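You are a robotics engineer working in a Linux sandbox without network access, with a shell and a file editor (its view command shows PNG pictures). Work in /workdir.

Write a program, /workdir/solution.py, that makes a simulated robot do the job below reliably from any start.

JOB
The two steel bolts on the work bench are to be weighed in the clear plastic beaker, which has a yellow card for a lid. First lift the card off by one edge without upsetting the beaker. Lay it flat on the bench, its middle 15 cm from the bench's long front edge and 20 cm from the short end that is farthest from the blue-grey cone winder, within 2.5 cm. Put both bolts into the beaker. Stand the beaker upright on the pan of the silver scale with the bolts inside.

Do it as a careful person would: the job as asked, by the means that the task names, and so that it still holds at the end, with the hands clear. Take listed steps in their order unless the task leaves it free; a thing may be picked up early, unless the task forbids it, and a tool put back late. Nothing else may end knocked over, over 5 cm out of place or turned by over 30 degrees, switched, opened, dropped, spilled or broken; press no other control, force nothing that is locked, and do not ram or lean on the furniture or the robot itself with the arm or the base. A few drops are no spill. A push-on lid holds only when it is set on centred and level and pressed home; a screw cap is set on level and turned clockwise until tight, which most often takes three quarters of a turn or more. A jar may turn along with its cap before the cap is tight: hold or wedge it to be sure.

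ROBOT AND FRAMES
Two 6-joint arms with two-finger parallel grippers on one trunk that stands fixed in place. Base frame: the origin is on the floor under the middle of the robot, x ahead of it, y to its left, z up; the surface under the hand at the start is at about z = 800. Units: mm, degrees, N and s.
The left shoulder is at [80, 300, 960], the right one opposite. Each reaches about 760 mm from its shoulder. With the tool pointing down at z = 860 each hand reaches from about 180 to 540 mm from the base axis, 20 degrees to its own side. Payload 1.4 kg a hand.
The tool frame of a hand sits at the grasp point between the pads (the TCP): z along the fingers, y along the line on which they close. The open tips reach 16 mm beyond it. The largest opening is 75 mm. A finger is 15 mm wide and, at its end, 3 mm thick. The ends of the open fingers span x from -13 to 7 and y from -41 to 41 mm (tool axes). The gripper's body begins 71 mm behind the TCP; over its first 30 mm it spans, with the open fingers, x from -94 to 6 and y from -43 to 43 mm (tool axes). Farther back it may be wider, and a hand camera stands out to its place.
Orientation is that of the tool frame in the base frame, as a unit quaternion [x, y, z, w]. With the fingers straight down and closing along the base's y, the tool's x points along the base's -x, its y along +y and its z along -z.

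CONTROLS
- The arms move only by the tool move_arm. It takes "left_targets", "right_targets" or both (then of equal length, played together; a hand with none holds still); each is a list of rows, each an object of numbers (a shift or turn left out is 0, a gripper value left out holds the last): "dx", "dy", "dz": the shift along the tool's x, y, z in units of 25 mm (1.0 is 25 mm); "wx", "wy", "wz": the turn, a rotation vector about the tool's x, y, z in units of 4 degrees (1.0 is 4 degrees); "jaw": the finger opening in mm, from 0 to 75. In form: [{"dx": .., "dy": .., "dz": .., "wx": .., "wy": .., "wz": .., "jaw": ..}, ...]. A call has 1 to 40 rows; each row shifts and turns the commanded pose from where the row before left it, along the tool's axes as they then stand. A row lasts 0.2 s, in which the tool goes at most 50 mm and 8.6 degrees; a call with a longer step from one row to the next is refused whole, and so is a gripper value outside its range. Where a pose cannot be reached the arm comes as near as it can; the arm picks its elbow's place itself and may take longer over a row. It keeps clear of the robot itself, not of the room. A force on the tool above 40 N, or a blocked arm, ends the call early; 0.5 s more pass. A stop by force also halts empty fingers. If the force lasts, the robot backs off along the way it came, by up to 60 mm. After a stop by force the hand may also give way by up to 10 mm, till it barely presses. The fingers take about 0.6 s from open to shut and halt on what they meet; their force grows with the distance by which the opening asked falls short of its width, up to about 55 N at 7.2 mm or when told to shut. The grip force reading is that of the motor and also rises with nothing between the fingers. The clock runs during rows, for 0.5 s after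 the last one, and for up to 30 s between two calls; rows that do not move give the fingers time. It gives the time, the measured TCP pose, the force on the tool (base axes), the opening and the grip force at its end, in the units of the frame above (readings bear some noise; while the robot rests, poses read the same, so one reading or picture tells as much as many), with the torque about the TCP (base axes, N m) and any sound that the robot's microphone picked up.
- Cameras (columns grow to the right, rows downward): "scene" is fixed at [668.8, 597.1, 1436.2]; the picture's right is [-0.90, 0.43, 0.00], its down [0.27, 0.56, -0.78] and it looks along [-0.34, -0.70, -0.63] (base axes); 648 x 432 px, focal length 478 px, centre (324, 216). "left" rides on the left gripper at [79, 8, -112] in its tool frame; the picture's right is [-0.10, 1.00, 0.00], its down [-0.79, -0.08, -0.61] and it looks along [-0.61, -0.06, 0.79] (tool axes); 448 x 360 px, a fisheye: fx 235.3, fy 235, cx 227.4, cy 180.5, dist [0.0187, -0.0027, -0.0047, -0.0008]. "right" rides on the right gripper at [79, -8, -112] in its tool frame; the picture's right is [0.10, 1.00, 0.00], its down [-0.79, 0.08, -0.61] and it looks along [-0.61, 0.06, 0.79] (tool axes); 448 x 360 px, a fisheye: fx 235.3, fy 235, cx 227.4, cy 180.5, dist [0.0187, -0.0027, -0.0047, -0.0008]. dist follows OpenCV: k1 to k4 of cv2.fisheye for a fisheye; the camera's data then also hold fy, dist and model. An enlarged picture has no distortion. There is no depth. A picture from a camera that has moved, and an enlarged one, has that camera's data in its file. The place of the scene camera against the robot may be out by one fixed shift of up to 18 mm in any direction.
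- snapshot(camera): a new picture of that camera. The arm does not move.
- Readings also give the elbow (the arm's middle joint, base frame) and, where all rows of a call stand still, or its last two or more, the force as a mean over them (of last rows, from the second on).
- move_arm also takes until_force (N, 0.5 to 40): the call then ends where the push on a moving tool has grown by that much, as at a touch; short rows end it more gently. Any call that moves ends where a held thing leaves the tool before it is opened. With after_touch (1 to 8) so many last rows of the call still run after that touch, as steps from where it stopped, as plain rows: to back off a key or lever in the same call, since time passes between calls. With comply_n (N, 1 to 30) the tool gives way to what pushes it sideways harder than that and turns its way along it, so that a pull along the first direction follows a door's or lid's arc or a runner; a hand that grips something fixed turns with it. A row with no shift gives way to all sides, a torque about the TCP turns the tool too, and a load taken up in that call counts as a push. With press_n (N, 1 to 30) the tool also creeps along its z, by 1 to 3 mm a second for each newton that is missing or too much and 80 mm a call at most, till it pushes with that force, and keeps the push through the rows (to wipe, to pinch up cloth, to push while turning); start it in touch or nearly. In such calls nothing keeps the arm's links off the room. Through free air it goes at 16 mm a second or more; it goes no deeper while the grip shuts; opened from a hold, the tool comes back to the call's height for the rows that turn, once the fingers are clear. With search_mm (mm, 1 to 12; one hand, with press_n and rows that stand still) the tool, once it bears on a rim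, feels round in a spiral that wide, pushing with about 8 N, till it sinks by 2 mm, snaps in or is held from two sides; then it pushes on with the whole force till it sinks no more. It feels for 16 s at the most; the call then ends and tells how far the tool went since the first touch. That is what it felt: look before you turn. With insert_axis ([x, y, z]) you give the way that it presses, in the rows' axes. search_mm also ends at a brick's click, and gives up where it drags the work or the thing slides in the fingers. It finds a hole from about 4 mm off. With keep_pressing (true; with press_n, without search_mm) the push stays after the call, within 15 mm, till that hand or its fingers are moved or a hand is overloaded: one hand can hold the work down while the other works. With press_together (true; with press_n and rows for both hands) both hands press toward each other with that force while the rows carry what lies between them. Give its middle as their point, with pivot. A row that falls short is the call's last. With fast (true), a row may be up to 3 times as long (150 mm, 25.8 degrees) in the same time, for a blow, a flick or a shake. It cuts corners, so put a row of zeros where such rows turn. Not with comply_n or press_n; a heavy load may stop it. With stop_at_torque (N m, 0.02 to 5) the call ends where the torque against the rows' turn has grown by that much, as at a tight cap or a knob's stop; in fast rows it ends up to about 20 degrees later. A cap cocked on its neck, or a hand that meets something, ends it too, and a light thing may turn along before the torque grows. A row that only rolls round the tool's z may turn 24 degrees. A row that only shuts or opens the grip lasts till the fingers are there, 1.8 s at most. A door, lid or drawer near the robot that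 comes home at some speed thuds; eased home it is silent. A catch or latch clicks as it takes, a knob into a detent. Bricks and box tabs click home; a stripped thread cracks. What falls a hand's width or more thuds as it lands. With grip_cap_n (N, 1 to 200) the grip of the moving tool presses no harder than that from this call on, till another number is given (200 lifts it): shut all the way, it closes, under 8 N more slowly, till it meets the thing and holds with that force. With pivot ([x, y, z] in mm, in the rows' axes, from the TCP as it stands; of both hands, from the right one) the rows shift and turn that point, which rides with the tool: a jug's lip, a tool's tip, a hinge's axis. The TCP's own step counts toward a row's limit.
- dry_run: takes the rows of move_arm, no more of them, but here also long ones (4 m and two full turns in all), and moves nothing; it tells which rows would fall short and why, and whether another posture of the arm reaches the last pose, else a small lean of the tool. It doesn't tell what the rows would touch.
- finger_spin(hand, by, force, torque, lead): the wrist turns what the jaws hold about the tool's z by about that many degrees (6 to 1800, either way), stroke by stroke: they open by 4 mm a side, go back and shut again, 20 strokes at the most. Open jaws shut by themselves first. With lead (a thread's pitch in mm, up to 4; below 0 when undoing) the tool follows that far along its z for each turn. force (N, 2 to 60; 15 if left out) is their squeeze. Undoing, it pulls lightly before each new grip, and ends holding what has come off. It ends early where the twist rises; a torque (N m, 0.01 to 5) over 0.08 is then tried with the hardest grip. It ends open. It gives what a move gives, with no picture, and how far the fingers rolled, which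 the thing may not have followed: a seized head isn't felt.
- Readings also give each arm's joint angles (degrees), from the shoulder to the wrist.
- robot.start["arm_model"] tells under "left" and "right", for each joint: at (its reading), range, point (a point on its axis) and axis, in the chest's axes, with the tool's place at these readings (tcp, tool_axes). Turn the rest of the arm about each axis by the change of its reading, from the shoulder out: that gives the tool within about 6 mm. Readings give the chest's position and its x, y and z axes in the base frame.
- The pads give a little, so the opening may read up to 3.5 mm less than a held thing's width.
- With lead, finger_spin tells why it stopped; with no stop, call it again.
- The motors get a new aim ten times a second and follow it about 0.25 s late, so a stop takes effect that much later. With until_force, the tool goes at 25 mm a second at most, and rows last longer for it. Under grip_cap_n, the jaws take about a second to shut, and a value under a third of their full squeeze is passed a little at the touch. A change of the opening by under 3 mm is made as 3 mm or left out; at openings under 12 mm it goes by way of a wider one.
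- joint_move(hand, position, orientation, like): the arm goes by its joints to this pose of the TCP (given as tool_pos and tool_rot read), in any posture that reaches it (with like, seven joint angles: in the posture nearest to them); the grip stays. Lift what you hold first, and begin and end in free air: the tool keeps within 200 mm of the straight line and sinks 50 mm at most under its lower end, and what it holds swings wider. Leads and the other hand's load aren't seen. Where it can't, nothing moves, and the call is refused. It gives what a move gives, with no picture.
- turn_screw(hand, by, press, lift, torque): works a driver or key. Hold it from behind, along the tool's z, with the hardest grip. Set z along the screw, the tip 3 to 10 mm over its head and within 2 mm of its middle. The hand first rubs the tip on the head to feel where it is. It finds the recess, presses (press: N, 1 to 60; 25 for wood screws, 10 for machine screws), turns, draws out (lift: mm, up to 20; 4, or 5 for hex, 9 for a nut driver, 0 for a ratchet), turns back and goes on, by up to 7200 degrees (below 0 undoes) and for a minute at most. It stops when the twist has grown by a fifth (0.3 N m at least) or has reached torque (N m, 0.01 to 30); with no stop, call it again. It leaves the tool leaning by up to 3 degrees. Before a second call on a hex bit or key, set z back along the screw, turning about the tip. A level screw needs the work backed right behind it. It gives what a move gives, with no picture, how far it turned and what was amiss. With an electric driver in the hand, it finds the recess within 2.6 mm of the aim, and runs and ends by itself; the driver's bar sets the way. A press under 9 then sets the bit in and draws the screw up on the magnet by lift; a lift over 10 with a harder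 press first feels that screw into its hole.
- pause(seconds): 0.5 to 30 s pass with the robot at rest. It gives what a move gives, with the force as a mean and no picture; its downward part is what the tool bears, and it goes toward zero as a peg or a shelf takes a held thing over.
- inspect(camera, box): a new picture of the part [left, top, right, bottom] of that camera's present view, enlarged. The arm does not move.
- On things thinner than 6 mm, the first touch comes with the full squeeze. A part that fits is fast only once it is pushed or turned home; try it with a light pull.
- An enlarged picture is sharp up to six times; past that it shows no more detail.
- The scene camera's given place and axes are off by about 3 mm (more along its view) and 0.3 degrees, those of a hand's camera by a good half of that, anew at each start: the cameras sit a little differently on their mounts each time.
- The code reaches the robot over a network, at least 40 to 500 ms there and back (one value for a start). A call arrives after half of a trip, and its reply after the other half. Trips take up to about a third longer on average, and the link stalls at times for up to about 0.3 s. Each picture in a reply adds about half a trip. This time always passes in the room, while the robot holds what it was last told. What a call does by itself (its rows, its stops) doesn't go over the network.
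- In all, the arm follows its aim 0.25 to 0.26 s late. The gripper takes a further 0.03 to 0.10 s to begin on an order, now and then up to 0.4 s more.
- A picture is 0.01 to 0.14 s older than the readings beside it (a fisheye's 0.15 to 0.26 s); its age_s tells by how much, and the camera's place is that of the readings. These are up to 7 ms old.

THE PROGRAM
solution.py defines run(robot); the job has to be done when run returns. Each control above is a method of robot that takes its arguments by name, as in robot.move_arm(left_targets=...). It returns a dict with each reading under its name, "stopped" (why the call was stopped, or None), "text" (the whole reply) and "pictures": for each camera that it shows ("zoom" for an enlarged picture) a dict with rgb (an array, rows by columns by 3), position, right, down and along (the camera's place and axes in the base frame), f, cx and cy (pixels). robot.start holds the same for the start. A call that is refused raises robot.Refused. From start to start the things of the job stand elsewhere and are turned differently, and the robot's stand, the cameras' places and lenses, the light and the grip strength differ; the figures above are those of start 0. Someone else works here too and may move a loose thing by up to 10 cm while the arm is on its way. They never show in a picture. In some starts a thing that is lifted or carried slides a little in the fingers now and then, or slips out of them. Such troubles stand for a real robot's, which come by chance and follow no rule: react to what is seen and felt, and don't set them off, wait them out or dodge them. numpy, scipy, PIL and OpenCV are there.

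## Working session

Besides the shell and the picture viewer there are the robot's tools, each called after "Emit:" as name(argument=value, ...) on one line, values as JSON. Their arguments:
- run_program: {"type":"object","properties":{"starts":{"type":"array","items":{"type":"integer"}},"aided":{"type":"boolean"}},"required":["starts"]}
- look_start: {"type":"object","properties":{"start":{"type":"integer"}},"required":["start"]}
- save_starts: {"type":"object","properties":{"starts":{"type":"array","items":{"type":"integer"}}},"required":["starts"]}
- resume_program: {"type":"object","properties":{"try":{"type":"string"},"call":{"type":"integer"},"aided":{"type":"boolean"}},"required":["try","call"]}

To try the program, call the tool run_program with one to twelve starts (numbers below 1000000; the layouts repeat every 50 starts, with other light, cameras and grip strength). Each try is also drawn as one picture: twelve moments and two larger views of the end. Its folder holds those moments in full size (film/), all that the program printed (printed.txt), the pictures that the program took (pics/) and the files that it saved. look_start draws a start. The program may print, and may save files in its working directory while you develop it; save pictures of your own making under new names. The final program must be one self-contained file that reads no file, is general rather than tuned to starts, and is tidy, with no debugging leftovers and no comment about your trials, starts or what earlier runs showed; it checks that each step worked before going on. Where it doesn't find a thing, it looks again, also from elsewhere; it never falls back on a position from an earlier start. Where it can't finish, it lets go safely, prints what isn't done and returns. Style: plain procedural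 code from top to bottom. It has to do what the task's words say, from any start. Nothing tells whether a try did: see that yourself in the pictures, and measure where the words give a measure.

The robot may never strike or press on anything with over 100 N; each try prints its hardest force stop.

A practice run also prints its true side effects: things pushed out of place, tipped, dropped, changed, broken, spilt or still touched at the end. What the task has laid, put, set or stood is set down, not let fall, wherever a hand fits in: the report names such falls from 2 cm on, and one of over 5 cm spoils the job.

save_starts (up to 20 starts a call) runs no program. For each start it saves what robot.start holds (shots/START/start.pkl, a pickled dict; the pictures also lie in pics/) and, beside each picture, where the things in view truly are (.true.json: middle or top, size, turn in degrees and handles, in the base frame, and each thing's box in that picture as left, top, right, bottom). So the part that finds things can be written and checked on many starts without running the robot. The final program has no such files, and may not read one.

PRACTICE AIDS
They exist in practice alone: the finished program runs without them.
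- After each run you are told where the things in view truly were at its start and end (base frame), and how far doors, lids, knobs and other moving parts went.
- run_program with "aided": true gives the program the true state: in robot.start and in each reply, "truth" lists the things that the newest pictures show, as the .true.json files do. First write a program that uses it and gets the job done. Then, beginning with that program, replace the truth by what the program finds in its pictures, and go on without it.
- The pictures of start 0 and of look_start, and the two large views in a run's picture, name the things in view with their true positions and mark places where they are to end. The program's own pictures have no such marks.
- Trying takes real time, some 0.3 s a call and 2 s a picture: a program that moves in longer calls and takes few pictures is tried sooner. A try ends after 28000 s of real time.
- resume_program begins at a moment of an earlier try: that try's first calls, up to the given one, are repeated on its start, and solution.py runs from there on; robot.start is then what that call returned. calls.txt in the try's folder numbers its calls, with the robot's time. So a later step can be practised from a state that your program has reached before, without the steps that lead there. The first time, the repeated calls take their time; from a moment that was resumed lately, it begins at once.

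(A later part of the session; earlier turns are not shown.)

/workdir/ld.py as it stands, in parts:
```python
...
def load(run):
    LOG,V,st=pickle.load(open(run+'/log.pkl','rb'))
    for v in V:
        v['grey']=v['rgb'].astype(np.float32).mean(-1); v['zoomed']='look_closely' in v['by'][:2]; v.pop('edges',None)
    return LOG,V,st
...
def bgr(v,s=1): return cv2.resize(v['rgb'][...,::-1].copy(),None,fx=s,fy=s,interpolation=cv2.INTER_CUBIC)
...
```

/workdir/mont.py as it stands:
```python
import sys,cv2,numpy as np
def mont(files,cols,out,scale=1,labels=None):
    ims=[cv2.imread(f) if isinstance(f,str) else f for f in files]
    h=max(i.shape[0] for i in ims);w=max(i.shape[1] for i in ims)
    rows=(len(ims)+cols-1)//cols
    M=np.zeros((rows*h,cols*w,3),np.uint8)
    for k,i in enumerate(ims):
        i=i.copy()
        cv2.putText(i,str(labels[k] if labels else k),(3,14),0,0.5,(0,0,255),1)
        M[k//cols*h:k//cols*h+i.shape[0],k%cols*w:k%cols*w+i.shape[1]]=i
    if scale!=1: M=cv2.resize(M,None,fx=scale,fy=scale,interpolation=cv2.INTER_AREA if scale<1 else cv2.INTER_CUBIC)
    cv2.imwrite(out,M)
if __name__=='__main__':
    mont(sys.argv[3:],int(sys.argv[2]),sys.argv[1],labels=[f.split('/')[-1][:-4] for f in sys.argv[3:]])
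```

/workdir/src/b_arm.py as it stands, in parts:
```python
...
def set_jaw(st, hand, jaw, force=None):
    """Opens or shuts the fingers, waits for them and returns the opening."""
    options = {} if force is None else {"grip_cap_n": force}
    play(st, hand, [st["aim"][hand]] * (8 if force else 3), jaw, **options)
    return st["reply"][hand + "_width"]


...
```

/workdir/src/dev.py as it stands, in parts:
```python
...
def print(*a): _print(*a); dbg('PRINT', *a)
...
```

View /workdir/runs/013_start0/film.png

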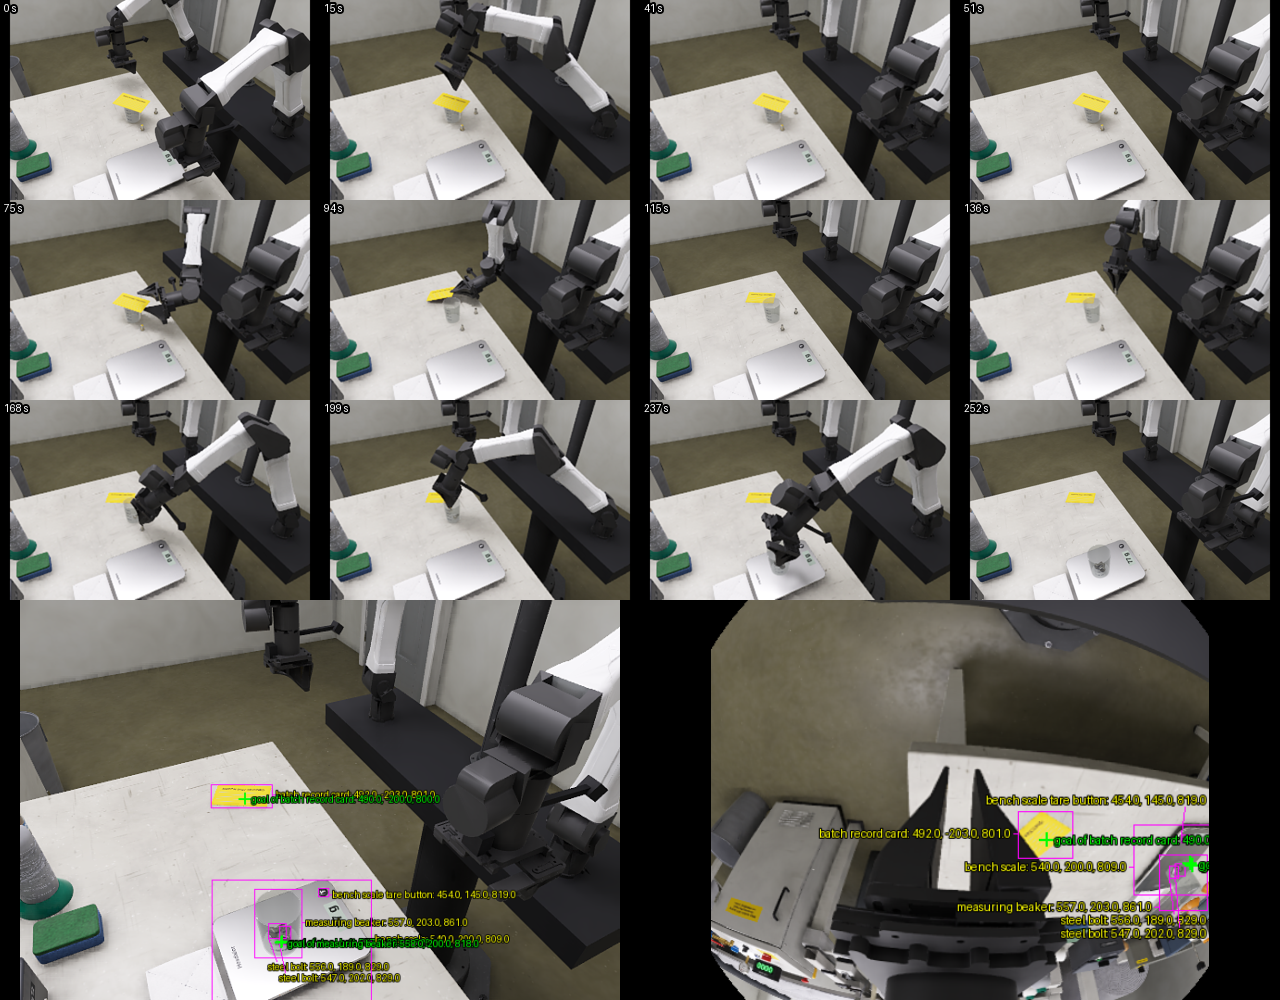

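Emit:
run_program(starts=[13,14,15,16,17,18,19,20,21,22])

```text
start 13: the program ran to its end; ended at 307 s after 203 calls; force stops 0; side effects: none; picture: runs/014_start13/film.png
truly, at the start (base frame, mm): batch record card middle [540.0, -10.0, 886.0], turned -90.0 degrees; work bench top top [570.0, 350.0, 800.0], turned -90.0 degrees; steel bolt middle [552.0, -167.0, 813.0], turned -152.0 degrees; measuring beaker middle [540.0, -10.0, 843.0], turned -90.0 degrees; steel bolt middle [393.0, -86.0, 813.0], turned 133.0 degrees; bench scale pan top [558.0, 200.0, 818.0], turned -90.0 degrees; bench scale tare button middle [454.0, 145.0, 819.0], slid to -0.0 (shut 0.0, open 2.0); bench scale middle [540.0, 200.0, 809.0], turned -90.0 degrees; quilt swatch middle [710.0, 210.0, 808.0]; thickness gauge needle middle [726.0, 397.0, 935.0], turned to 298.8 degrees (shut -5.0, open 305.0); gauge plunger middle [760.0, 400.0, 983.0], slid to 49.8 (shut 0.0, open 50.0); nearly empty cone middle [710.0, 590.0, 884.0], turned 50.0 degrees
truly, at the end (base frame, mm): batch record card middle [493.0, -197.0, 801.0], turned -80.0 degrees; work bench top top [570.0, 350.0, 800.0], turned -90.0 degrees; steel bolt middle [545.0, 199.0, 829.0], turned 14.0 degrees; measuring beaker middle [561.0, 202.0, 861.0], turned -64.0 degrees; steel bolt middle [572.0, 189.0, 835.0], turned 114.0 degrees; bench scale pan top [558.0, 200.0, 818.0], turned -90.0 degrees; bench scale tare button middle [454.0, 145.0, 819.0], slid to -0.0 (shut 0.0, open 2.0); bench scale middle [540.0, 200.0, 809.0], turned -90.0 degrees
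truly, parts that move: bench scale tare button slides from 0 (shut) to 2 (open) mm: -0 at the start, -0 to -0 on the way, -0 at the end; thickness gauge needle turns from -5 (shut) to 305 (open) degrees: 298.8 at the start, 298.8 to 298.8 on the way, 298.8 at the end; gauge plunger slides from 0 (shut) to 50 (open) mm: 49.8 at the start, 49.8 to 49.8 on the way, 49.8 at the end; printer lid turns from 0 (shut) to 105 (open) degrees: -0 at the start, -0 to -0 on the way, -0 at the end

start 14: the program ran to its end; ended at 260 s after 177 calls; force stops 0; side effects: none; picture: runs/014_start14/film.png
truly, at the start (base frame, mm): batch record card middle [440.0, -6.0, 886.0], turned -89.0 degrees; work bench top top [570.0, 300.0, 800.0], turned -90.0 degrees; steel bolt middle [394.0, -131.0, 813.0], turned -75.0 degrees; measuring beaker middle [440.0, -6.0, 843.0], turned -89.0 degrees; steel bolt middle [446.0, -67.0, 813.0], turned -105.0 degrees; bench scale pan top [558.0, 150.0, 818.0], turned -90.0 degrees; bench scale middle [540.0, 150.0, 809.0], turned -90.0 degrees; bench scale tare button middle [454.0, 95.0, 819.0], slid to -0.0 (shut 0.0, open 2.0); thickness gauge needle middle [726.0, 347.0, 935.0], turned to 298.8 degrees (shut -5.0, open 305.0); quilt swatch middle [710.0, 160.0, 808.0]; gauge plunger middle [760.0, 350.0, 983.0], slid to 49.8 (shut 0.0, open 50.0); nearly empty cone middle [710.0, 540.0, 884.0], turned 50.0 degrees; quilt swatch middle [470.0, 700.0, 811.0]
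truly, at the end (base frame, mm): batch record card middle [493.0, -254.0, 801.0], turned -144.0 degrees; work bench top top [570.0, 300.0, 800.0], turned -90.0 degrees; steel bolt middle [571.0, 154.0, 835.0], turned -45.0 degrees; measuring beaker middle [559.0, 147.0, 861.0], turned -67.0 degrees; steel bolt middle [552.0, 142.0, 829.0], turned 159.0 degrees; bench scale pan top [558.0, 150.0, 818.0], turned -90.0 degrees; bench scale tare button middle [454.0, 95.0, 819.0], slid to -0.0 (shut 0.0, open 2.0); bench scale middle [540.0, 150.0, 809.0], turned -90.0 degrees; quilt swatch middle [470.0, 700.0, 811.0]
truly, parts that move: bench scale tare button slides from 0 (shut) to 2 (open) mm: -0 at the start, -0 to -0 on the way, -0 at the end; thickness gauge needle turns from -5 (shut) to 305 (open) degrees: 298.8 at the start, 298.8 to 298.8 on the way, 298.8 at the end; gauge plunger slides from 0 (shut) to 50 (open) mm: 49.8 at the start, 49.8 to 49.8 on the way, 49.8 at the end; printer lid turns from 0 (shut) to 105 (open) degrees: -0 at the start, -0 to -0 on the way, -0 at the end

start 15: the program ran to its end; ended at 933 s after 701 calls; force stops 0; side effects: oil beaker tipped; measuring beaker was let fall 2 cm into its place; picture: runs/014_start15/film.png
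truly, at the start (base frame, mm): batch record card middle [472.0, -56.0, 886.0], turned 164.0 degrees; work bench top top [520.0, 300.0, 800.0], turned -90.0 degrees; steel bolt middle [368.0, -144.0, 813.0], turned 6.0 degrees; measuring beaker middle [472.0, -56.0, 843.0], turned 164.0 degrees; steel bolt middle [347.0, -87.0, 813.0], turned 83.0 degrees; bench scale pan top [508.0, 150.0, 818.0], turned -90.0 degrees; bench scale middle [490.0, 150.0, 809.0], turned -90.0 degrees; bench scale tare button middle [404.0, 95.0, 819.0], slid to -0.0 (shut 0.0, open 2.0); thickness gauge needle middle [676.0, 347.0, 935.0], turned to 298.8 degrees (shut -5.0, open 305.0); quilt swatch middle [660.0, 160.0, 808.0]; gauge plunger middle [710.0, 350.0, 983.0], slid to 49.8 (shut 0.0, open 50.0); nearly empty cone middle [660.0, 540.0, 884.0], turned 50.0 degrees; quilt swatch middle [420.0, 700.0, 811.0]
truly, at the end (base frame, mm): batch record card middle [445.0, -249.0, 801.0], turned 117.0 degrees; work bench top top [520.0, 300.0, 800.0], turned -90.0 degrees; steel bolt middle [499.0, 42.0, 821.0], turned 28.0 degrees; measuring beaker middle [499.0, 32.0, 840.0], turned -172.0 degrees; steel bolt middle [513.0, 19.0, 816.0], turned 33.0 degrees; bench scale pan top [508.0, 153.0, 818.0], turned -89.0 degrees; bench scale tare button middle [405.0, 96.0, 819.0], slid to -0.0 (shut 0.0, open 2.0); bench scale middle [490.0, 153.0, 809.0], turned -89.0 degrees; quilt swatch middle [420.0, 700.0, 811.0]; gauge plunger middle [710.0, 350.0, 983.0], slid to 49.8 (shut 0.0, open 50.0)
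truly, parts that move: bench scale tare button slides from 0 (shut) to 2 (open) mm: -0 at the start, -0 to -0 on the way, -0 at the end; thickness gauge needle turns from -5 (shut) to 305 (open) degrees: 298.8 at the start, 298.8 to 298.8 on the way, 298.8 at the end; gauge plunger slides from 0 (shut) to 50 (open) mm: 49.8 at the start, 49.8 to 49.8 on the way, 49.8 at the end; print button slides from 0 (shut) to 5 (open) mm: -0 at the start, -0 to -0 on the way, -0 at the end
Looking again: stopped in row 13 (left hand): the held thing left the tool; the commanded pose is now the measured one
Looking again: the beaker was not found upright
Looking again: the beaker was not found upright
Looking again: the beaker was not found upright
Looking again: the beaker was not found upright
Looking again: the beaker was not found upright
Looking again: the beaker was not found upright
Not done: beaker on the scale

start 16: the program ran to its end; ended at 211 s after 168 calls; force stops 0; side effects: none; picture: runs/014_start16/film.png
truly, at the start (base frame, mm): batch record card middle [463.0, -67.0, 886.0], turned -6.0 degrees; work bench top top [570.0, 300.0, 800.0], turned -90.0 degrees; steel bolt middle [398.0, -116.0, 813.0], turned -79.0 degrees; measuring beaker middle [463.0, -67.0, 843.0], turned -6.0 degrees; steel bolt middle [508.0, -157.0, 813.0], turned -134.0 degrees; bench scale pan top [558.0, 150.0, 818.0], turned -90.0 degrees; bench scale middle [540.0, 150.0, 809.0], turned -90.0 degrees; bench scale tare button middle [454.0, 95.0, 819.0], slid to -0.0 (shut 0.0, open 2.0); thickness gauge needle middle [726.0, 347.0, 935.0], turned to 298.8 degrees (shut -5.0, open 305.0); quilt swatch middle [710.0, 160.0, 808.0]; gauge plunger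 middle [760.0, 350.0, 983.0], slid to 49.8 (shut 0.0, open 50.0); nearly empty cone middle [710.0, 540.0, 884.0], turned 50.0 degrees; quilt swatch middle [470.0, 700.0, 811.0]
truly, at the end (base frame, mm): batch record card middle [494.0, -259.0, 801.0], turned 66.0 degrees; work bench top top [570.0, 300.0, 800.0], turned -90.0 degrees; steel bolt middle [547.0, 136.0, 835.0], turned -43.0 degrees; measuring beaker middle [559.0, 148.0, 861.0], turned 5.0 degrees; steel bolt middle [572.0, 148.0, 829.0], turned -22.0 degrees; bench scale pan top [558.0, 150.0, 818.0], turned -90.0 degrees; bench scale tare button middle [454.0, 95.0, 819.0], slid to -0.0 (shut 0.0, open 2.0); bench scale middle [540.0, 150.0, 809.0], turned -90.0 degrees; quilt swatch middle [470.0, 700.0, 811.0]
truly, parts that move: bench scale tare button slides from 0 (shut) to 2 (open) mm: -0 at the start, -0 to -0 on the way, -0 at the end; thickness gauge needle turns from -5 (shut) to 305 (open) degrees: 298.8 at the start, 298.8 to 298.8 on the way, 298.8 at the end; gauge plunger slides from 0 (shut) to 50 (open) mm: 49.8 at the start, 49.8 to 49.8 on the way, 49.8 at the end; print button slides from 0 (shut) to 5 (open) mm: -0 at the start, -0 to -0 on the way, -0 at the end

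start 17: the program ran to its end; ended at 308 s after 237 calls; force stops 0; side effects: none; picture: runs/014_start17/film.png
truly, at the start (base frame, mm): batch record card middle [631.0, 28.0, 886.0], turned 56.0 degrees; work bench top top [520.0, 350.0, 800.0], turned -90.0 degrees; steel bolt middle [345.0, 13.0, 813.0], turned -106.0 degrees; measuring beaker middle [631.0, 28.0, 843.0], turned 56.0 degrees; steel bolt middle [442.0, -91.0, 813.0], turned 134.0 degrees; bench scale pan top [508.0, 200.0, 818.0], turned -90.0 degrees; bench scale middle [490.0, 200.0, 809.0], turned -90.0 degrees; bench scale tare button middle [404.0, 145.0, 819.0], slid to -0.0 (shut 0.0, open 2.0); quilt swatch middle [660.0, 210.0, 808.0]; thickness gauge needle middle [676.0, 397.0, 935.0], turned to 298.8 degrees (shut -5.0, open 305.0); gauge plunger middle [710.0, 400.0, 983.0], slid to 49.8 (shut 0.0, open 50.0); nearly empty cone middle [660.0, 590.0, 884.0], turned 50.0 degrees
truly, at the end (base frame, mm): batch record card middle [438.0, -203.0, 801.0], turned 44.0 degrees; work bench top top [520.0, 350.0, 800.0], turned -90.0 degrees; steel bolt middle [492.0, 197.0, 829.0], turned -127.0 degrees; measuring beaker middle [506.0, 202.0, 861.0], turned 77.0 degrees; steel bolt middle [511.0, 204.0, 835.0], turned 124.0 degrees; bench scale pan top [508.0, 200.0, 818.0], turned -90.0 degrees; bench scale tare button middle [404.0, 145.0, 819.0], slid to -0.0 (shut 0.0, open 2.0); bench scale middle [490.0, 200.0, 809.0], turned -90.0 degrees; quilt swatch middle [660.0, 210.0, 808.0]; gauge plunger middle [710.0, 400.0, 983.0], slid to 49.8 (shut 0.0, open 50.0)
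truly, parts that move: bench scale tare button slides from 0 (shut) to 2 (open) mm: -0 at the start, -0 to -0 on the way, -0 at the end; thickness gauge needle turns from -5 (shut) to 305 (open) degrees: 298.8 at the start, 298.8 to 298.8 on the way, 298.8 at the end; gauge plunger slides from 0 (shut) to 50 (open) mm: 49.8 at the start, 49.8 to 49.8 on the way, 49.8 at the end; print button slides from 0 (shut) to 5 (open) mm: -0 at the start, -0 to -0 on the way, -0 at the end; printer lid turns from 0 (shut) to 105 (open) degrees: -0 at the start, -0 to -0 on the way, -0 at the end

start 18: the program ran to its end; ended at 257 s after 203 calls; force stops 0; side effects: none; picture: runs/014_start18/film.png
truly, at the start (base frame, mm): batch record card middle [568.0, 72.0, 886.0], turned -13.0 degrees; work bench top top [470.0, 400.0, 800.0], turned -90.0 degrees; steel bolt middle [291.0, -167.0, 813.0], turned -152.0 degrees; measuring beaker middle [568.0, 72.0, 843.0], turned -13.0 degrees; steel bolt middle [309.0, -56.0, 813.0], turned 19.0 degrees; bench scale pan top [458.0, 250.0, 818.0], turned -90.0 degrees; bench scale middle [440.0, 250.0, 809.0], turned -90.0 degrees; bench scale tare button middle [354.0, 195.0, 819.0], slid to -0.0 (shut 0.0, open 2.0); quilt swatch middle [610.0, 260.0, 808.0]; thickness gauge needle middle [626.0, 447.0, 935.0], turned to 298.8 degrees (shut -5.0, open 305.0); gauge plunger middle [660.0, 450.0, 983.0], slid to 49.8 (shut 0.0, open 50.0); nearly empty cone middle [610.0, 640.0, 884.0], turned 50.0 degrees; sponge middle [760.0, 90.0, 816.0]; print button middle [823.0, 198.0, 897.0], slid to -0.0 (shut 0.0, open 5.0)
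truly, at the end (base frame, mm): batch record card middle [386.0, -155.0, 801.0], turned 54.0 degrees; work bench top top [470.0, 400.0, 800.0], turned -90.0 degrees; steel bolt middle [446.0, 243.0, 829.0], turned -61.0 degrees; measuring beaker middle [451.0, 252.0, 861.0], turned -3.0 degrees; steel bolt middle [467.0, 253.0, 835.0], turned 80.0 degrees; bench scale pan top [458.0, 250.0, 818.0], turned -90.0 degrees; bench scale tare button middle [354.0, 195.0, 819.0], slid to -0.0 (shut 0.0, open 2.0); bench scale middle [440.0, 250.0, 809.0], turned -90.0 degrees; quilt swatch middle [610.0, 260.0, 808.0]; gauge plunger middle [660.0, 450.0, 983.0], slid to 49.8 (shut 0.0, open 50.0)
truly, parts that move: bench scale tare button slides from 0 (shut) to 2 (open) mm: -0 at the start, -0 to -0 on the way, -0 at the end; thickness gauge needle turns from -5 (shut) to 305 (open) degrees: 298.8 at the start, 298.8 to 298.8 on the way, 298.8 at the end; gauge plunger slides from 0 (shut) to 50 (open) mm: 49.8 at the start, 49.8 to 49.8 on the way, 49.8 at the end; print button slides from 0 (shut) to 5 (open) mm: -0 at the start, -0 to -0 on the way, -0 at the end; printer lid turns from 0 (shut) to 105 (open) degrees: -0 at the start, -0 to -0 on the way, -0 at the end

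start 19: the program ran to its end; ended at 245 s after 173 calls; force stops 0; side effects: none; picture: runs/014_start19/film.png
truly, at the start (base frame, mm): batch record card middle [459.0, -3.0, 886.0], turned 161.0 degrees; work bench top top [520.0, 350.0, 800.0], turned -90.0 degrees; steel bolt middle [346.0, 32.0, 813.0], turned -158.0 degrees; measuring beaker middle [459.0, -3.0, 843.0], turned 161.0 degrees; steel bolt middle [431.0, 77.0, 813.0], turned 19.0 degrees; bench scale pan top [508.0, 200.0, 818.0], turned -90.0 degrees; bench scale middle [490.0, 200.0, 809.0], turned -90.0 degrees; bench scale tare button middle [404.0, 145.0, 819.0], slid to -0.0 (shut 0.0, open 2.0); quilt swatch middle [660.0, 210.0, 808.0]; thickness gauge needle middle [676.0, 397.0, 935.0], turned to 298.8 degrees (shut -5.0, open 305.0); gauge plunger middle [710.0, 400.0, 983.0], slid to 49.8 (shut 0.0, open 50.0); nearly empty cone middle [660.0, 590.0, 884.0], turned 50.0 degrees
truly, at the end (base frame, mm): batch record card middle [442.0, -197.0, 801.0], turned 165.0 degrees; work bench top top [520.0, 350.0, 800.0], turned -90.0 degrees; steel bolt middle [496.0, 201.0, 829.0], turned -97.0 degrees; measuring beaker middle [508.0, 198.0, 861.0], turned -178.0 degrees; steel bolt middle [522.0, 199.0, 841.0], turned 94.0 degrees; bench scale pan top [508.0, 200.0, 818.0], turned -90.0 degrees; bench scale tare button middle [404.0, 145.0, 819.0], slid to -0.0 (shut 0.0, open 2.0); bench scale middle [490.0, 200.0, 809.0], turned -90.0 degrees; quilt swatch middle [660.0, 210.0, 808.0]; gauge plunger middle [710.0, 400.0, 983.0], slid to 49.8 (shut 0.0, open 50.0)
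truly, parts that move: bench scale tare button slides from 0 (shut) to 2 (open) mm: -0 at the start, -0 to -0 on the way, -0 at the end; thickness gauge needle turns from -5 (shut) to 305 (open) degrees: 298.8 at the start, 298.8 to 298.8 on the way, 298.8 at the end; gauge plunger slides from 0 (shut) to 50 (open) mm: 49.8 at the start, 49.8 to 49.8 on the way, 49.8 at the end; print button slides from 0 (shut) to 5 (open) mm: -0 at the start, -0 to -0 on the way, -0 at the end; printer lid turns from 0 (shut) to 105 (open) degrees: -0 at the start, -0 to -0 on the way, -0 at the end

start 20: the program ran to its end; ended at 231 s after 184 calls; force stops 0; side effects: none; picture: runs/014_start20/film.png
truly, at the start (base frame, mm): batch record card middle [458.0, 11.0, 886.0], turned -177.0 degrees; work bench top top [520.0, 350.0, 800.0], turned -90.0 degrees; steel bolt middle [483.0, -81.0, 813.0], turned 92.0 degrees; measuring beaker middle [458.0, 11.0, 843.0], turned -177.0 degrees; steel bolt middle [304.0, 126.0, 813.0], turned 72.0 degrees; bench scale pan top [508.0, 200.0, 818.0], turned -90.0 degrees; bench scale middle [490.0, 200.0, 809.0], turned -90.0 degrees; bench scale tare button middle [404.0, 145.0, 819.0], slid to -0.0 (shut 0.0, open 2.0); quilt swatch middle [660.0, 210.0, 808.0]; thickness gauge needle middle [676.0, 397.0, 935.0], turned to 298.8 degrees (shut -5.0, open 305.0); gauge plunger middle [710.0, 400.0, 983.0], slid to 49.8 (shut 0.0, open 50.0); nearly empty cone middle [660.0, 590.0, 884.0], turned 50.0 degrees
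truly, at the end (base frame, mm): batch record card middle [442.0, -203.0, 801.0], turned -135.0 degrees; work bench top top [520.0, 350.0, 800.0], turned -90.0 degrees; steel bolt middle [501.0, 198.0, 829.0], turned 112.0 degrees; measuring beaker middle [509.0, 198.0, 861.0], turned -155.0 degrees; steel bolt middle [525.0, 196.0, 835.0], turned 87.0 degrees; bench scale pan top [508.0, 200.0, 818.0], turned -90.0 degrees; bench scale tare button middle [404.0, 145.0, 819.0], slid to -0.0 (shut 0.0, open 2.0); bench scale middle [490.0, 200.0, 809.0], turned -90.0 degrees; quilt swatch middle [660.0, 210.0, 808.0]
truly, parts that move: bench scale tare button slides from 0 (shut) to 2 (open) mm: -0 at the start, -0 to -0 on the way, -0 at the end; thickness gauge needle turns from -5 (shut) to 305 (open) degrees: 298.8 at the start, 298.8 to 298.8 on the way, 298.8 at the end; gauge plunger slides from 0 (shut) to 50 (open) mm: 49.8 at the start, 49.8 to 49.8 on the way, 49.8 at the end; print button slides from 0 (shut) to 5 (open) mm: -0 at the start, -0 to -0 on the way, -0 at the end

start 21: the program ran to its end; ended at 332 s after 222 calls; force stops 0; side effects: none; picture: runs/014_start21/film.png
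truly, at the start (base frame, mm): batch record card middle [672.0, -60.0, 886.0], turned 167.0 degrees; work bench top top [570.0, 300.0, 800.0], turned -90.0 degrees; steel bolt middle [355.0, -46.0, 813.0], turned 78.0 degrees; measuring beaker middle [672.0, -60.0, 843.0], turned 167.0 degrees; steel bolt middle [481.0, -32.0, 813.0], turned 144.0 degrees; bench scale pan top [558.0, 150.0, 818.0], turned -90.0 degrees; bench scale middle [540.0, 150.0, 809.0], turned -90.0 degrees; bench scale tare button middle [454.0, 95.0, 819.0], slid to -0.0 (shut 0.0, open 2.0); thickness gauge needle middle [726.0, 347.0, 935.0], turned to 298.8 degrees (shut -5.0, open 305.0); quilt swatch middle [710.0, 160.0, 808.0]; gauge plunger middle [760.0, 350.0, 983.0], slid to 49.8 (shut 0.0, open 50.0); nearly empty cone middle [710.0, 540.0, 884.0], turned 50.0 degrees; quilt swatch middle [470.0, 700.0, 811.0]
truly, at the end (base frame, mm): batch record card middle [490.0, -251.0, 801.0], turned 156.0 degrees; work bench top top [570.0, 300.0, 800.0], turned -90.0 degrees; steel bolt middle [556.0, 140.0, 829.0], turned 149.0 degrees; measuring beaker middle [559.0, 151.0, 861.0], turned -146.0 degrees; steel bolt middle [570.0, 159.0, 835.0], turned 148.0 degrees; bench scale pan top [558.0, 150.0, 818.0], turned -90.0 degrees; bench scale tare button middle [454.0, 95.0, 819.0], slid to -0.0 (shut 0.0, open 2.0); bench scale middle [540.0, 150.0, 809.0], turned -90.0 degrees; quilt swatch middle [470.0, 700.0, 811.0]
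truly, parts that move: bench scale tare button slides from 0 (shut) to 2 (open) mm: -0 at the start, -0 to -0 on the way, -0 at the end; thickness gauge needle turns from -5 (shut) to 305 (open) degrees: 298.8 at the start, 298.8 to 298.8 on the way, 298.8 at the end; gauge plunger slides from 0 (shut) to 50 (open) mm: 49.8 at the start, 49.8 to 49.8 on the way, 49.8 at the end; print button slides from 0 (shut) to 5 (open) mm: -0 at the start, -0 to -0 on the way, -0 at the end; printer lid turns from 0 (shut) to 105 (open) degrees: -0 at the start, -0 to -0 on the way, -0 at the end

start 22: the program ran to its end; ended at 355 s after 227 calls; force stops 0; side effects: none; picture: runs/014_start22/film.png
truly, at the start (base frame, mm): batch record card middle [640.0, -61.0, 886.0], turned 109.0 degrees; work bench top top [520.0, 300.0, 800.0], turned -90.0 degrees; steel bolt middle [378.0, 15.0, 813.0], turned 145.0 degrees; measuring beaker middle [640.0, -61.0, 843.0], turned 109.0 degrees; steel bolt middle [431.0, -25.0, 813.0], turned 132.0 degrees; bench scale pan top [508.0, 150.0, 818.0], turned -90.0 degrees; bench scale middle [490.0, 150.0, 809.0], turned -90.0 degrees; bench scale tare button middle [404.0, 95.0, 819.0], slid to -0.0 (shut 0.0, open 2.0); thickness gauge needle middle [676.0, 347.0, 935.0], turned to 298.8 degrees (shut -5.0, open 305.0); quilt swatch middle [660.0, 160.0, 808.0]; gauge plunger middle [710.0, 350.0, 983.0], slid to 49.8 (shut 0.0, open 50.0); nearly empty cone middle [660.0, 540.0, 884.0], turned 50.0 degrees; quilt swatch middle [420.0, 700.0, 811.0]
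truly, at the end (base frame, mm): batch record card middle [445.0, -252.0, 801.0], turned 4.0 degrees; work bench top top [520.0, 300.0, 800.0], turned -90.0 degrees; steel bolt middle [517.0, 146.0, 836.0], turned -176.0 degrees; measuring beaker middle [505.0, 151.0, 861.0], turned 162.0 degrees; steel bolt middle [497.0, 155.0, 835.0], turned -121.0 degrees; bench scale pan top [508.0, 150.0, 818.0], turned -90.0 degrees; bench scale tare button middle [404.0, 95.0, 819.0], slid to -0.0 (shut 0.0, open 2.0); bench scale middle [490.0, 150.0, 809.0], turned -90.0 degrees; gauge plunger middle [710.0, 350.0, 983.0], slid to 49.8 (shut 0.0, open 50.0)
truly, parts that move: bench scale tare button slides from 0 (shut) to 2 (open) mm: -0 at the start, -0 to -0 on the way, -0 at the end; thickness gauge needle turns from -5 (shut) to 305 (open) degrees: 298.8 at the start, 298.8 to 298.8 on the way, 298.8 at the end; gauge plunger slides from 0 (shut) to 50 (open) mm: 49.8 at the start, 49.8 to 49.8 on the way, 49.8 at the end; printer lid turns from 0 (shut) to 105 (open) degrees: -0 at the start, -0 to -0 on the way, -0 at the end; print button slides from 0 (shut) to 5 (open) mm: -0 at the start, -0 to -0 on the way, -0 at the end
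```

```bash
cd /workdir; grep -v "find beaker\|find scale" runs/014_start15/notes.txt | tail -22; python3 - <<'E'
from ld import *
LOG,V,st=load('runs/014_start15')
k=[i for i,l in enumerate(LOG) if l[2].get('stopped')][0]
for i in range(k-4,k+3):
    n,a,r=LOG[i]; print(i+1,n,len(a.get('left_targets',[])),r['time'],r['left_tool_pos'],r['left_width'],r['left_grip_force'],r['left_ft_force'])
print(LOG[k][2]['text'][:700])
Z=[v for v in V if v['call']>k]
ims=[bgr(v) for v in Z[:40] if v['zoomed'] and v['camera']=='scene'][:1]+[bgr(v) for v in Z[:12] if v['camera']!='scene' and not v['zoomed']][:2]
mont([cv2.resize(i,(448,340)) for i in ims],3,'v/a.png')
E
grep -h "PRINT\|STOP" runs/014_start*/notes.txt | sort | uniq -c | grep -v upright
```

```text
[141] bolt shift [-3.6 -1.5  0. ] [-2.1 -0.6  0. ] None
[147] hold bolt 7.0
[148] hold bolt 7.1
[156] hold bolt 7.1
[158] sight beaker 0.6 [-1.5 -3.4  0.4] [-0.3 -2.6  0. ]
[168] hold bolt 7.1
[177] beaker off pan [ -34.6 -208.5  -18. ]
[184] sight beaker 0.66 [ 1.7 -1.3 -0.8] [0.1 0.2 0. ]
[190] hold beaker 67.3
[193] hold beaker 67.7
[194] STOP stopped in row 13 (left hand): the held thing left the tool; the commanded pose is now the measured one
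[194] PRINT Looking again: stopped in row 13 (left hand): the held thing left the tool; the commanded pose is now the measured one
[286] PRINT Looking again: the beaker was not found upright
[368] PRINT Looking again: the beaker was not found upright
[450] PRINT Looking again: the beaker was not found upright
[532] PRINT Looking again: the beaker was not found upright
[614] PRINT Looking again: the beaker was not found upright
[696] PRINT Looking again: the beaker was not found upright
[701] find card scene 1.0 [ 447.3 -251.1  800.   117.4]
[701] card off goal [ 4.  -1.2  0. ]
[701] PRINT Not done: beaker on the scale
[701] cpu 52.84
190 move_arm 8 288.7 [471.8, -61.6, 884.1] 67.3 6.5 [-1.6, 2.2, 0.0]
191 move_arm 5 290.6 [469.2, -59.6, 912.1] 67.7 9.0 [5.4, -5.0, -1.7]
192 move_arm 1 291.7 [469.5, -62.4, 915.6] 67.7 8.2 [6.7, -4.3, -2.0]
193 move_arm 1 292.8 [470.0, -62.5, 916.4] 67.7 8.8 [5.1, -4.0, -2.0]
194 move_arm 14 297.3 [503.1, 118.3, 917.3] 38.9 0.0 [-3.1, 0.9, -0.3]
195 move_arm 23 302.9 [470.4, -64.4, 919.4] 0.0 0.1 [-6.5, 5.8, -2.2]
196 move_arm 5 304.8 [470.3, -63.8, 886.4] 0.0 0.0 [-1.1, 0.2, 3.2]
time: 297.3
left_tool_pos: [503.1, 118.3, 917.3]
left_tool_rot: [0.185, 0.904, -0.071, 0.379]
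left_ft_force: [-3.1, 0.9, -0.3]
left_torque: [0.03, 0.04, 0.04]
left_width: 38.9
left_grip_force: 0.0
left_joint angles: [22.4, 18.7, 0.0, 106.6, 9.5, 90.2, -0.7]
left_elbow: [157.0, 260.3, 1210.1]
right_tool_pos: [266.0, -340.8, 975.4]
right_tool_rot: [0.001, 1.0, 0.0, 0.013]
right_ft_force: [-1.2, 1.0, -0.9]
right_torque: [0.01, -0.01, -0.03]
right_width: 14.1
right_grip_force: 0.1
right_joint angles: [-9.5, -5.4, 0.0, 110.6, 73.4, 89.7, -9.4]
right_elbow: [54.8, -299.0, 1222.9]
left joints allow a turn about the tool's z of: [120.0, -120.0]
chest position: [0.2, 0.1, 960.1]
chest axes: [[1.0, 0.
      1 [194] PRINT Looking again: stopped in row 13 (left hand): the held thing left the tool; the commanded pose is now the measured one
      1 [194] STOP stopped in row 13 (left hand): the held thing left the tool; the commanded pose is now the measured one
      1 [701] PRINT Not done: beaker on the scale
```

View /workdir/v/a.png

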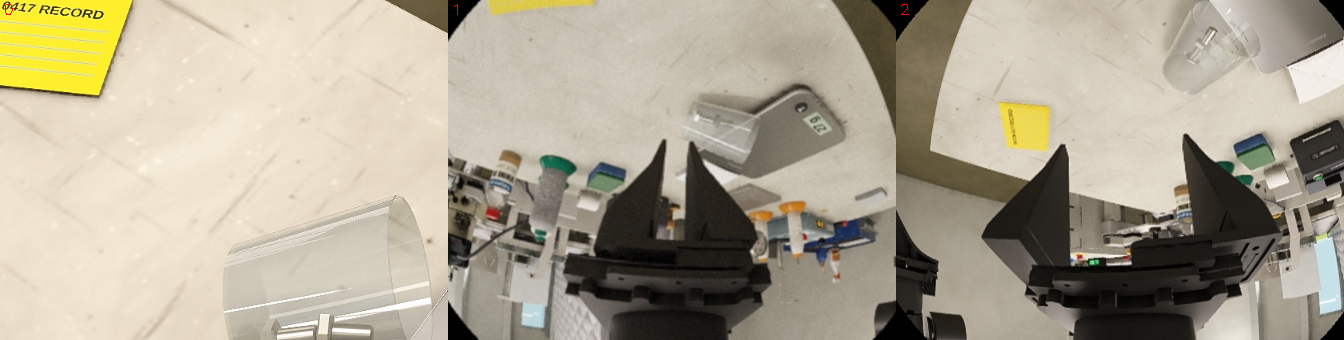

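```bash
cd /workdir; cp solution.py sol_v1.py; cat > solution.py <<'E'
import numpy as np, pickle
def run(robot):
    LOG=pickle.load(open('/workdir/runs/014_start15/log.pkl','rb'))[0] if False else None
    rows=ROWS
    for k in range(0,len(rows)):
        r=robot.move_arm(left_targets=rows[k:k+1])
        z=robot.snapshot(camera='scene')
        b=[t for t in z['truth'] if t['name']=='measuring beaker']
        print(k,r['time'],r['left_tool_pos'],r['left_width'],r['left_grip_force'],[(t['centre'],t.get('tilt')) for t in b],(r['stopped'] or '')[:20])
E
python3 - <<'E'
import pickle
LOG=pickle.load(open('/workdir/runs/014_start15/log.pkl','rb'))[0]
open('/workdir/solution.py','a').write('ROWS='+repr(LOG[193][1]['left_targets'])+'\n')
E
sed -n 190,195p runs/014_start15/calls.txt | cut -c1-150
```

```text
190 288.7 s move_arm
191 290.6 s move_arm
192 291.7 s move_arm
193 292.8 s move_arm
194 297.3 s move_arm
195 302.9 s move_arm
```

Emit:
resume_program(try="014_start15", call=193, aided=true)

```text
start 15: the program ran to its end; ended at 316 s after 28 calls; force stops 0; side effects: oil beaker tipped; picture: runs/015_start15/film.png
truly, at the start (base frame, mm): batch record card middle [472.0, -56.0, 886.0], turned 164.0 degrees; work bench top top [520.0, 300.0, 800.0], turned -90.0 degrees; steel bolt middle [368.0, -144.0, 813.0], turned 6.0 degrees; measuring beaker middle [472.0, -56.0, 843.0], turned 164.0 degrees; steel bolt middle [347.0, -87.0, 813.0], turned 83.0 degrees; bench scale pan top [508.0, 150.0, 818.0], turned -90.0 degrees; bench scale middle [490.0, 150.0, 809.0], turned -90.0 degrees; bench scale tare button middle [404.0, 95.0, 819.0], slid to -0.0 (shut 0.0, open 2.0); thickness gauge needle middle [676.0, 347.0, 935.0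], turned to 298.8 degrees (shut -5.0, open 305.0); quilt swatch middle [660.0, 160.0, 808.0]; gauge plunger middle [710.0, 350.0, 983.0], slid to 49.8 (shut 0.0, open 50.0); nearly empty cone middle [660.0, 540.0, 884.0], turned 50.0 degrees; quilt swatch middle [420.0, 700.0, 811.0]
truly, at the end (base frame, mm): batch record card middle [445.0, -249.0, 801.0], turned 117.0 degrees; work bench top top [520.0, 300.0, 800.0], turned -90.0 degrees; steel bolt middle [491.0, 46.0, 821.0], turned 8.0 degrees; measuring beaker middle [493.0, 36.0, 841.0], turned 147.0 degrees; steel bolt middle [505.0, 23.0, 816.0], turned 16.0 degrees; bench scale pan top [509.0, 154.0, 818.0], turned -89.0 degrees; bench scale middle [491.0, 154.0, 809.0], turned -89.0 degrees; bench scale tare button middle [406.0, 97.0, 819.0], slid to -0.0 (shut 0.0, open 2.0); quilt swatch middle [660.0, 160.0, 808.0]; gauge plunger middle [710.0, 350.0, 983.0], slid to 49.8 (shut 0.0, open 50.0); sponge middle [810.0, -10.0, 816.0]; print button middle [873.0, 98.0, 897.0], slid to -0.0 (shut 0.0, open 5.0); nearly empty cone middle [660.0, 540.0, 884.0], turned 50.0 degrees; rubber stamp middle [910.0, 240.0, 839.0], turned 0.0 degrees; thread cone middle [850.0, -120.0, 884.0], turned 30.0 degrees; printer lid middle [953.0, 130.0, 897.0], turned to -0.0 degrees (shut 0.0, open 105.0)
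truly, parts that move: bench scale tare button slides from 0 (shut) to 2 (open) mm: -0 at the start, -0 to -0 on the way, -0 at the end; thickness gauge needle turns from -5 (shut) to 305 (open) degrees: 298.8 at the start, 298.8 to 298.8 on the way, 298.8 at the end; gauge plunger slides from 0 (shut) to 50 (open) mm: 49.8 at the start, 49.8 to 49.8 on the way, 49.8 at the end; print button slides from 0 (shut) to 5 (open) mm: -0 at the start, -0 to -0 on the way, -0 at the end; printer lid turns from 0 (shut) to 105 (open) degrees: -0 at the start, -0 to -0 on the way, -0 at the end
0 293.9 [471.1, -44.8, 909.4] 67.7 8.6 [([477.0, -42.0, 845.0], 1)] 
1 295.6 [473.1, -27.5, 909.1] 67.7 8.3 [([479.0, -24.0, 845.0], 1)] 
2 297.2 [476.5, -12.3, 909.5] 67.7 8.4 [([483.0, -9.0, 846.0], 1)] 
3 298.9 [478.1, 2.0, 909.3] 67.7 8.8 [([484.0, 5.0, 846.0], 1)] 
4 300.5 [480.9, 17.4, 909.7] 67.7 9.2 [([487.0, 20.0, 846.0], 1)] 
5 302.1 [485.0, 32.8, 911.1] 67.7 8.2 [([492.0, 35.0, 848.0], 0)] 
6 303.8 [485.2, 37.3, 913.5] 67.7 9.0 [([491.0, 36.0, 851.0], 2)] 
7 305.5 [487.4, 45.3, 918.6] 67.7 8.9 [([496.0, 40.0, 857.0], 7)] 
8 307.1 [491.3, 57.4, 920.2] 67.7 8.7 [([507.0, 49.0, 860.0], 17)] 
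9 309.2 [497.4, 89.7, 916.7] 57.0 0.1 [([493.0, 36.0, 841.0], 71)] stopped in row 1 (le
10 310.9 [499.8, 103.1, 912.9] 29.9 0.0 [([493.0, 36.0, 841.0], 71)] 
11 312.5 [502.3, 118.1, 912.7] 0.0 0.1 [([493.0, 36.0, 841.0], 71)] 
12 314.1 [506.1, 133.7, 914.0] 0.0 0.1 [([493.0, 36.0, 841.0], 71)] 
13 315.7 [507.6, 148.3, 912.7] 0.0 0.1 [([493.0, 36.0, 841.0], 71)]
```

```bash
cd /workdir; python3 - <<'E'
import pickle
LOG=pickle.load(open('/workdir/runs/014_start15/log.pkl','rb'))[0]
s=open('/workdir/solution.py').read().split('ROWS=')[0].replace('rows=ROWS','rows=RR')
s=s.replace("r=robot.move_arm(left_targets=rows[k:k+1])","r=robot.move_arm(left_targets=rows[k:k+1])")
open('/workdir/solution.py','w').write(s+'RR='+repr([{}]+LOG[190][1]['left_targets']+LOG[191][1]['left_targets']+LOG[192][1]['left_targets']+[{},{}]+LOG[193][1]['left_targets'][:2])+'\n')
import numpy as np
for run in ['014_start%d'%k for k in (13,14,15,16,17,18,19,20,21,22)]:
    L=pickle.load(open('/workdir/runs/%s/log.pkl'%run,'rb'))[0]
    k=[i for i,l in enumerate(L) if l[1].get('grip_cap_n')==10][-1]
    print(run,[(l[2]['left_tool_pos'][2],l[2]['left_width'],l[2]['left_grip_force']) for l in L[k:k+4]])
E
```

```text
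014_start13 [(888.7, 67.5, 10.6), (913.9, 67.5, 9.6), (918.0, 67.2, 8.3), (920.1, 67.2, 8.8)]
014_start14 [(880.3, 67.1, 11.2), (908.6, 67.1, 11.0), (912.8, 67.1, 11.3), (910.7, 67.1, 11.0)]
014_start15 [(884.1, 67.3, 6.5), (912.1, 67.7, 9.0), (915.6, 67.7, 8.2), (916.4, 67.7, 8.8)]
014_start16 [(885.1, 67.5, 7.5), (910.2, 67.5, 7.3), (912.6, 67.5, 7.4), (914.2, 67.5, 6.7)]
014_start17 [(877.1, 68.2, 14.2), (904.2, 68.2, 13.8), (908.5, 68.2, 14.4), (909.4, 68.2, 13.8)]
014_start18 [(870.7, 68.2, 12.1), (895.9, 67.8, 9.9), (899.4, 67.8, 10.0), (900.3, 67.8, 9.5)]
014_start19 [(888.7, 68.2, 13.7), (915.7, 68.2, 13.6), (920.9, 68.2, 13.8), (918.3, 68.2, 13.9)]
014_start20 [(886.2, 67.9, 14.5), (914.7, 67.9, 14.0), (919.4, 67.9, 14.3), (914.3, 67.9, 13.5)]
014_start21 [(889.5, 67.2, 6.4), (918.1, 67.2, 6.5), (920.2, 67.2, 5.9), (920.5, 67.2, 6.9)]
014_start22 [(872.6, 67.0, 13.0), (899.8, 67.0, 13.0), (904.5, 67.0, 12.8), (904.4, 67.0, 13.0)]
```

Emit:
resume_program(try="014_start15", call=190, aided=true)

```text
start 15: the program ran to its end; ended at 308 s after 24 calls; force stops 0; side effects: oil beaker is still touched; picture: runs/016_start15/film.png
truly, at the start (base frame, mm): batch record card middle [472.0, -56.0, 886.0], turned 164.0 degrees; work bench top top [520.0, 300.0, 800.0], turned -90.0 degrees; steel bolt middle [368.0, -144.0, 813.0], turned 6.0 degrees; measuring beaker middle [472.0, -56.0, 843.0], turned 164.0 degrees; steel bolt middle [347.0, -87.0, 813.0], turned 83.0 degrees; bench scale pan top [508.0, 150.0, 818.0], turned -90.0 degrees; bench scale middle [490.0, 150.0, 809.0], turned -90.0 degrees; bench scale tare button middle [404.0, 95.0, 819.0], slid to -0.0 (shut 0.0, open 2.0); thickness gauge needle middle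 [676.0, 347.0, 935.0], turned to 298.8 degrees (shut -5.0, open 305.0); quilt swatch middle [660.0, 160.0, 808.0]; gauge plunger middle [710.0, 350.0, 983.0], slid to 49.8 (shut 0.0, open 50.0); nearly empty cone middle [660.0, 540.0, 884.0], turned 50.0 degrees; quilt swatch middle [420.0, 700.0, 811.0]
truly, at the end (base frame, mm): batch record card middle [445.0, -249.0, 801.0], turned 117.0 degrees; work bench top top [520.0, 300.0, 800.0], turned -90.0 degrees; steel bolt middle [495.0, -36.0, 830.0], turned 21.0 degrees; measuring beaker middle [481.0, -26.0, 856.0], turned 169.0 degrees; steel bolt middle [481.0, -23.0, 830.0], turned 70.0 degrees; bench scale pan top [508.0, 150.0, 818.0], turned -90.0 degrees; bench scale tare button middle [404.0, 95.0, 819.0], slid to -0.0 (shut 0.0, open 2.0); bench scale middle [490.0, 150.0, 809.0], turned -90.0 degrees; quilt swatch middle [660.0, 160.0, 808.0]; sponge middle [810.0, -10.0, 816.0]; thread cone middle [850.0, -120.0, 884.0], turned 30.0 degrees; print button middle [873.0, 98.0, 897.0], slid to -0.0 (shut 0.0, open 5.0); gauge plunger middle [710.0, 350.0, 983.0], slid to 49.8 (shut 0.0, open 50.0)
truly, parts that move: bench scale tare button slides from 0 (shut) to 2 (open) mm: -0 at the start, -0 to -0 on the way, -0 at the end; thickness gauge needle turns from -5 (shut) to 305 (open) degrees: 298.8 at the start, 298.8 to 298.8 on the way, 298.8 at the end; gauge plunger slides from 0 (shut) to 50 (open) mm: 49.8 at the start, 49.8 to 49.8 on the way, 49.8 at the end; print button slides from 0 (shut) to 5 (open) mm: -0 at the start, -0 to -0 on the way, -0 at the end
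0 289.8 [471.6, -61.5, 884.3] 67.3 6.8 [([474.0, -55.0, 843.0], 0)] 
1 291.4 [469.9, -61.6, 885.4] 67.3 7.5 [([473.0, -54.0, 843.0], 1)] 
2 293.0 [467.5, -59.2, 887.3] 67.3 6.7 [([470.0, -51.0, 845.0], 2)] 
3 294.6 [468.5, -60.3, 896.1] 68.3 0.3 [([478.0, -58.0, 843.0], 0)] 
4 296.2 [468.1, -59.5, 901.6] 67.8 9.4 [([477.0, -57.0, 849.0], 0)] 
5 297.9 [468.6, -59.8, 909.2] 67.8 9.3 [([477.0, -57.0, 856.0], 0)] 
6 299.5 [469.6, -62.1, 914.8] 67.8 9.0 [([480.0, -59.0, 862.0], 1)] 
7 301.2 [469.5, -62.4, 915.2] 67.8 8.7 [([480.0, -59.0, 862.0], 1)] 
8 302.8 [469.7, -62.1, 915.5] 67.8 9.1 [([480.0, -59.0, 862.0], 1)] 
9 304.3 [469.7, -62.2, 915.6] 67.8 9.2 [([480.0, -59.0, 862.0], 1)] 
10 306.1 [471.5, -44.4, 909.6] 67.8 8.8 [([480.0, -43.0, 856.0], 0)] 
11 307.7 [473.3, -28.4, 909.0] 67.8 9.2 [([481.0, -26.0, 856.0], 1)]
```

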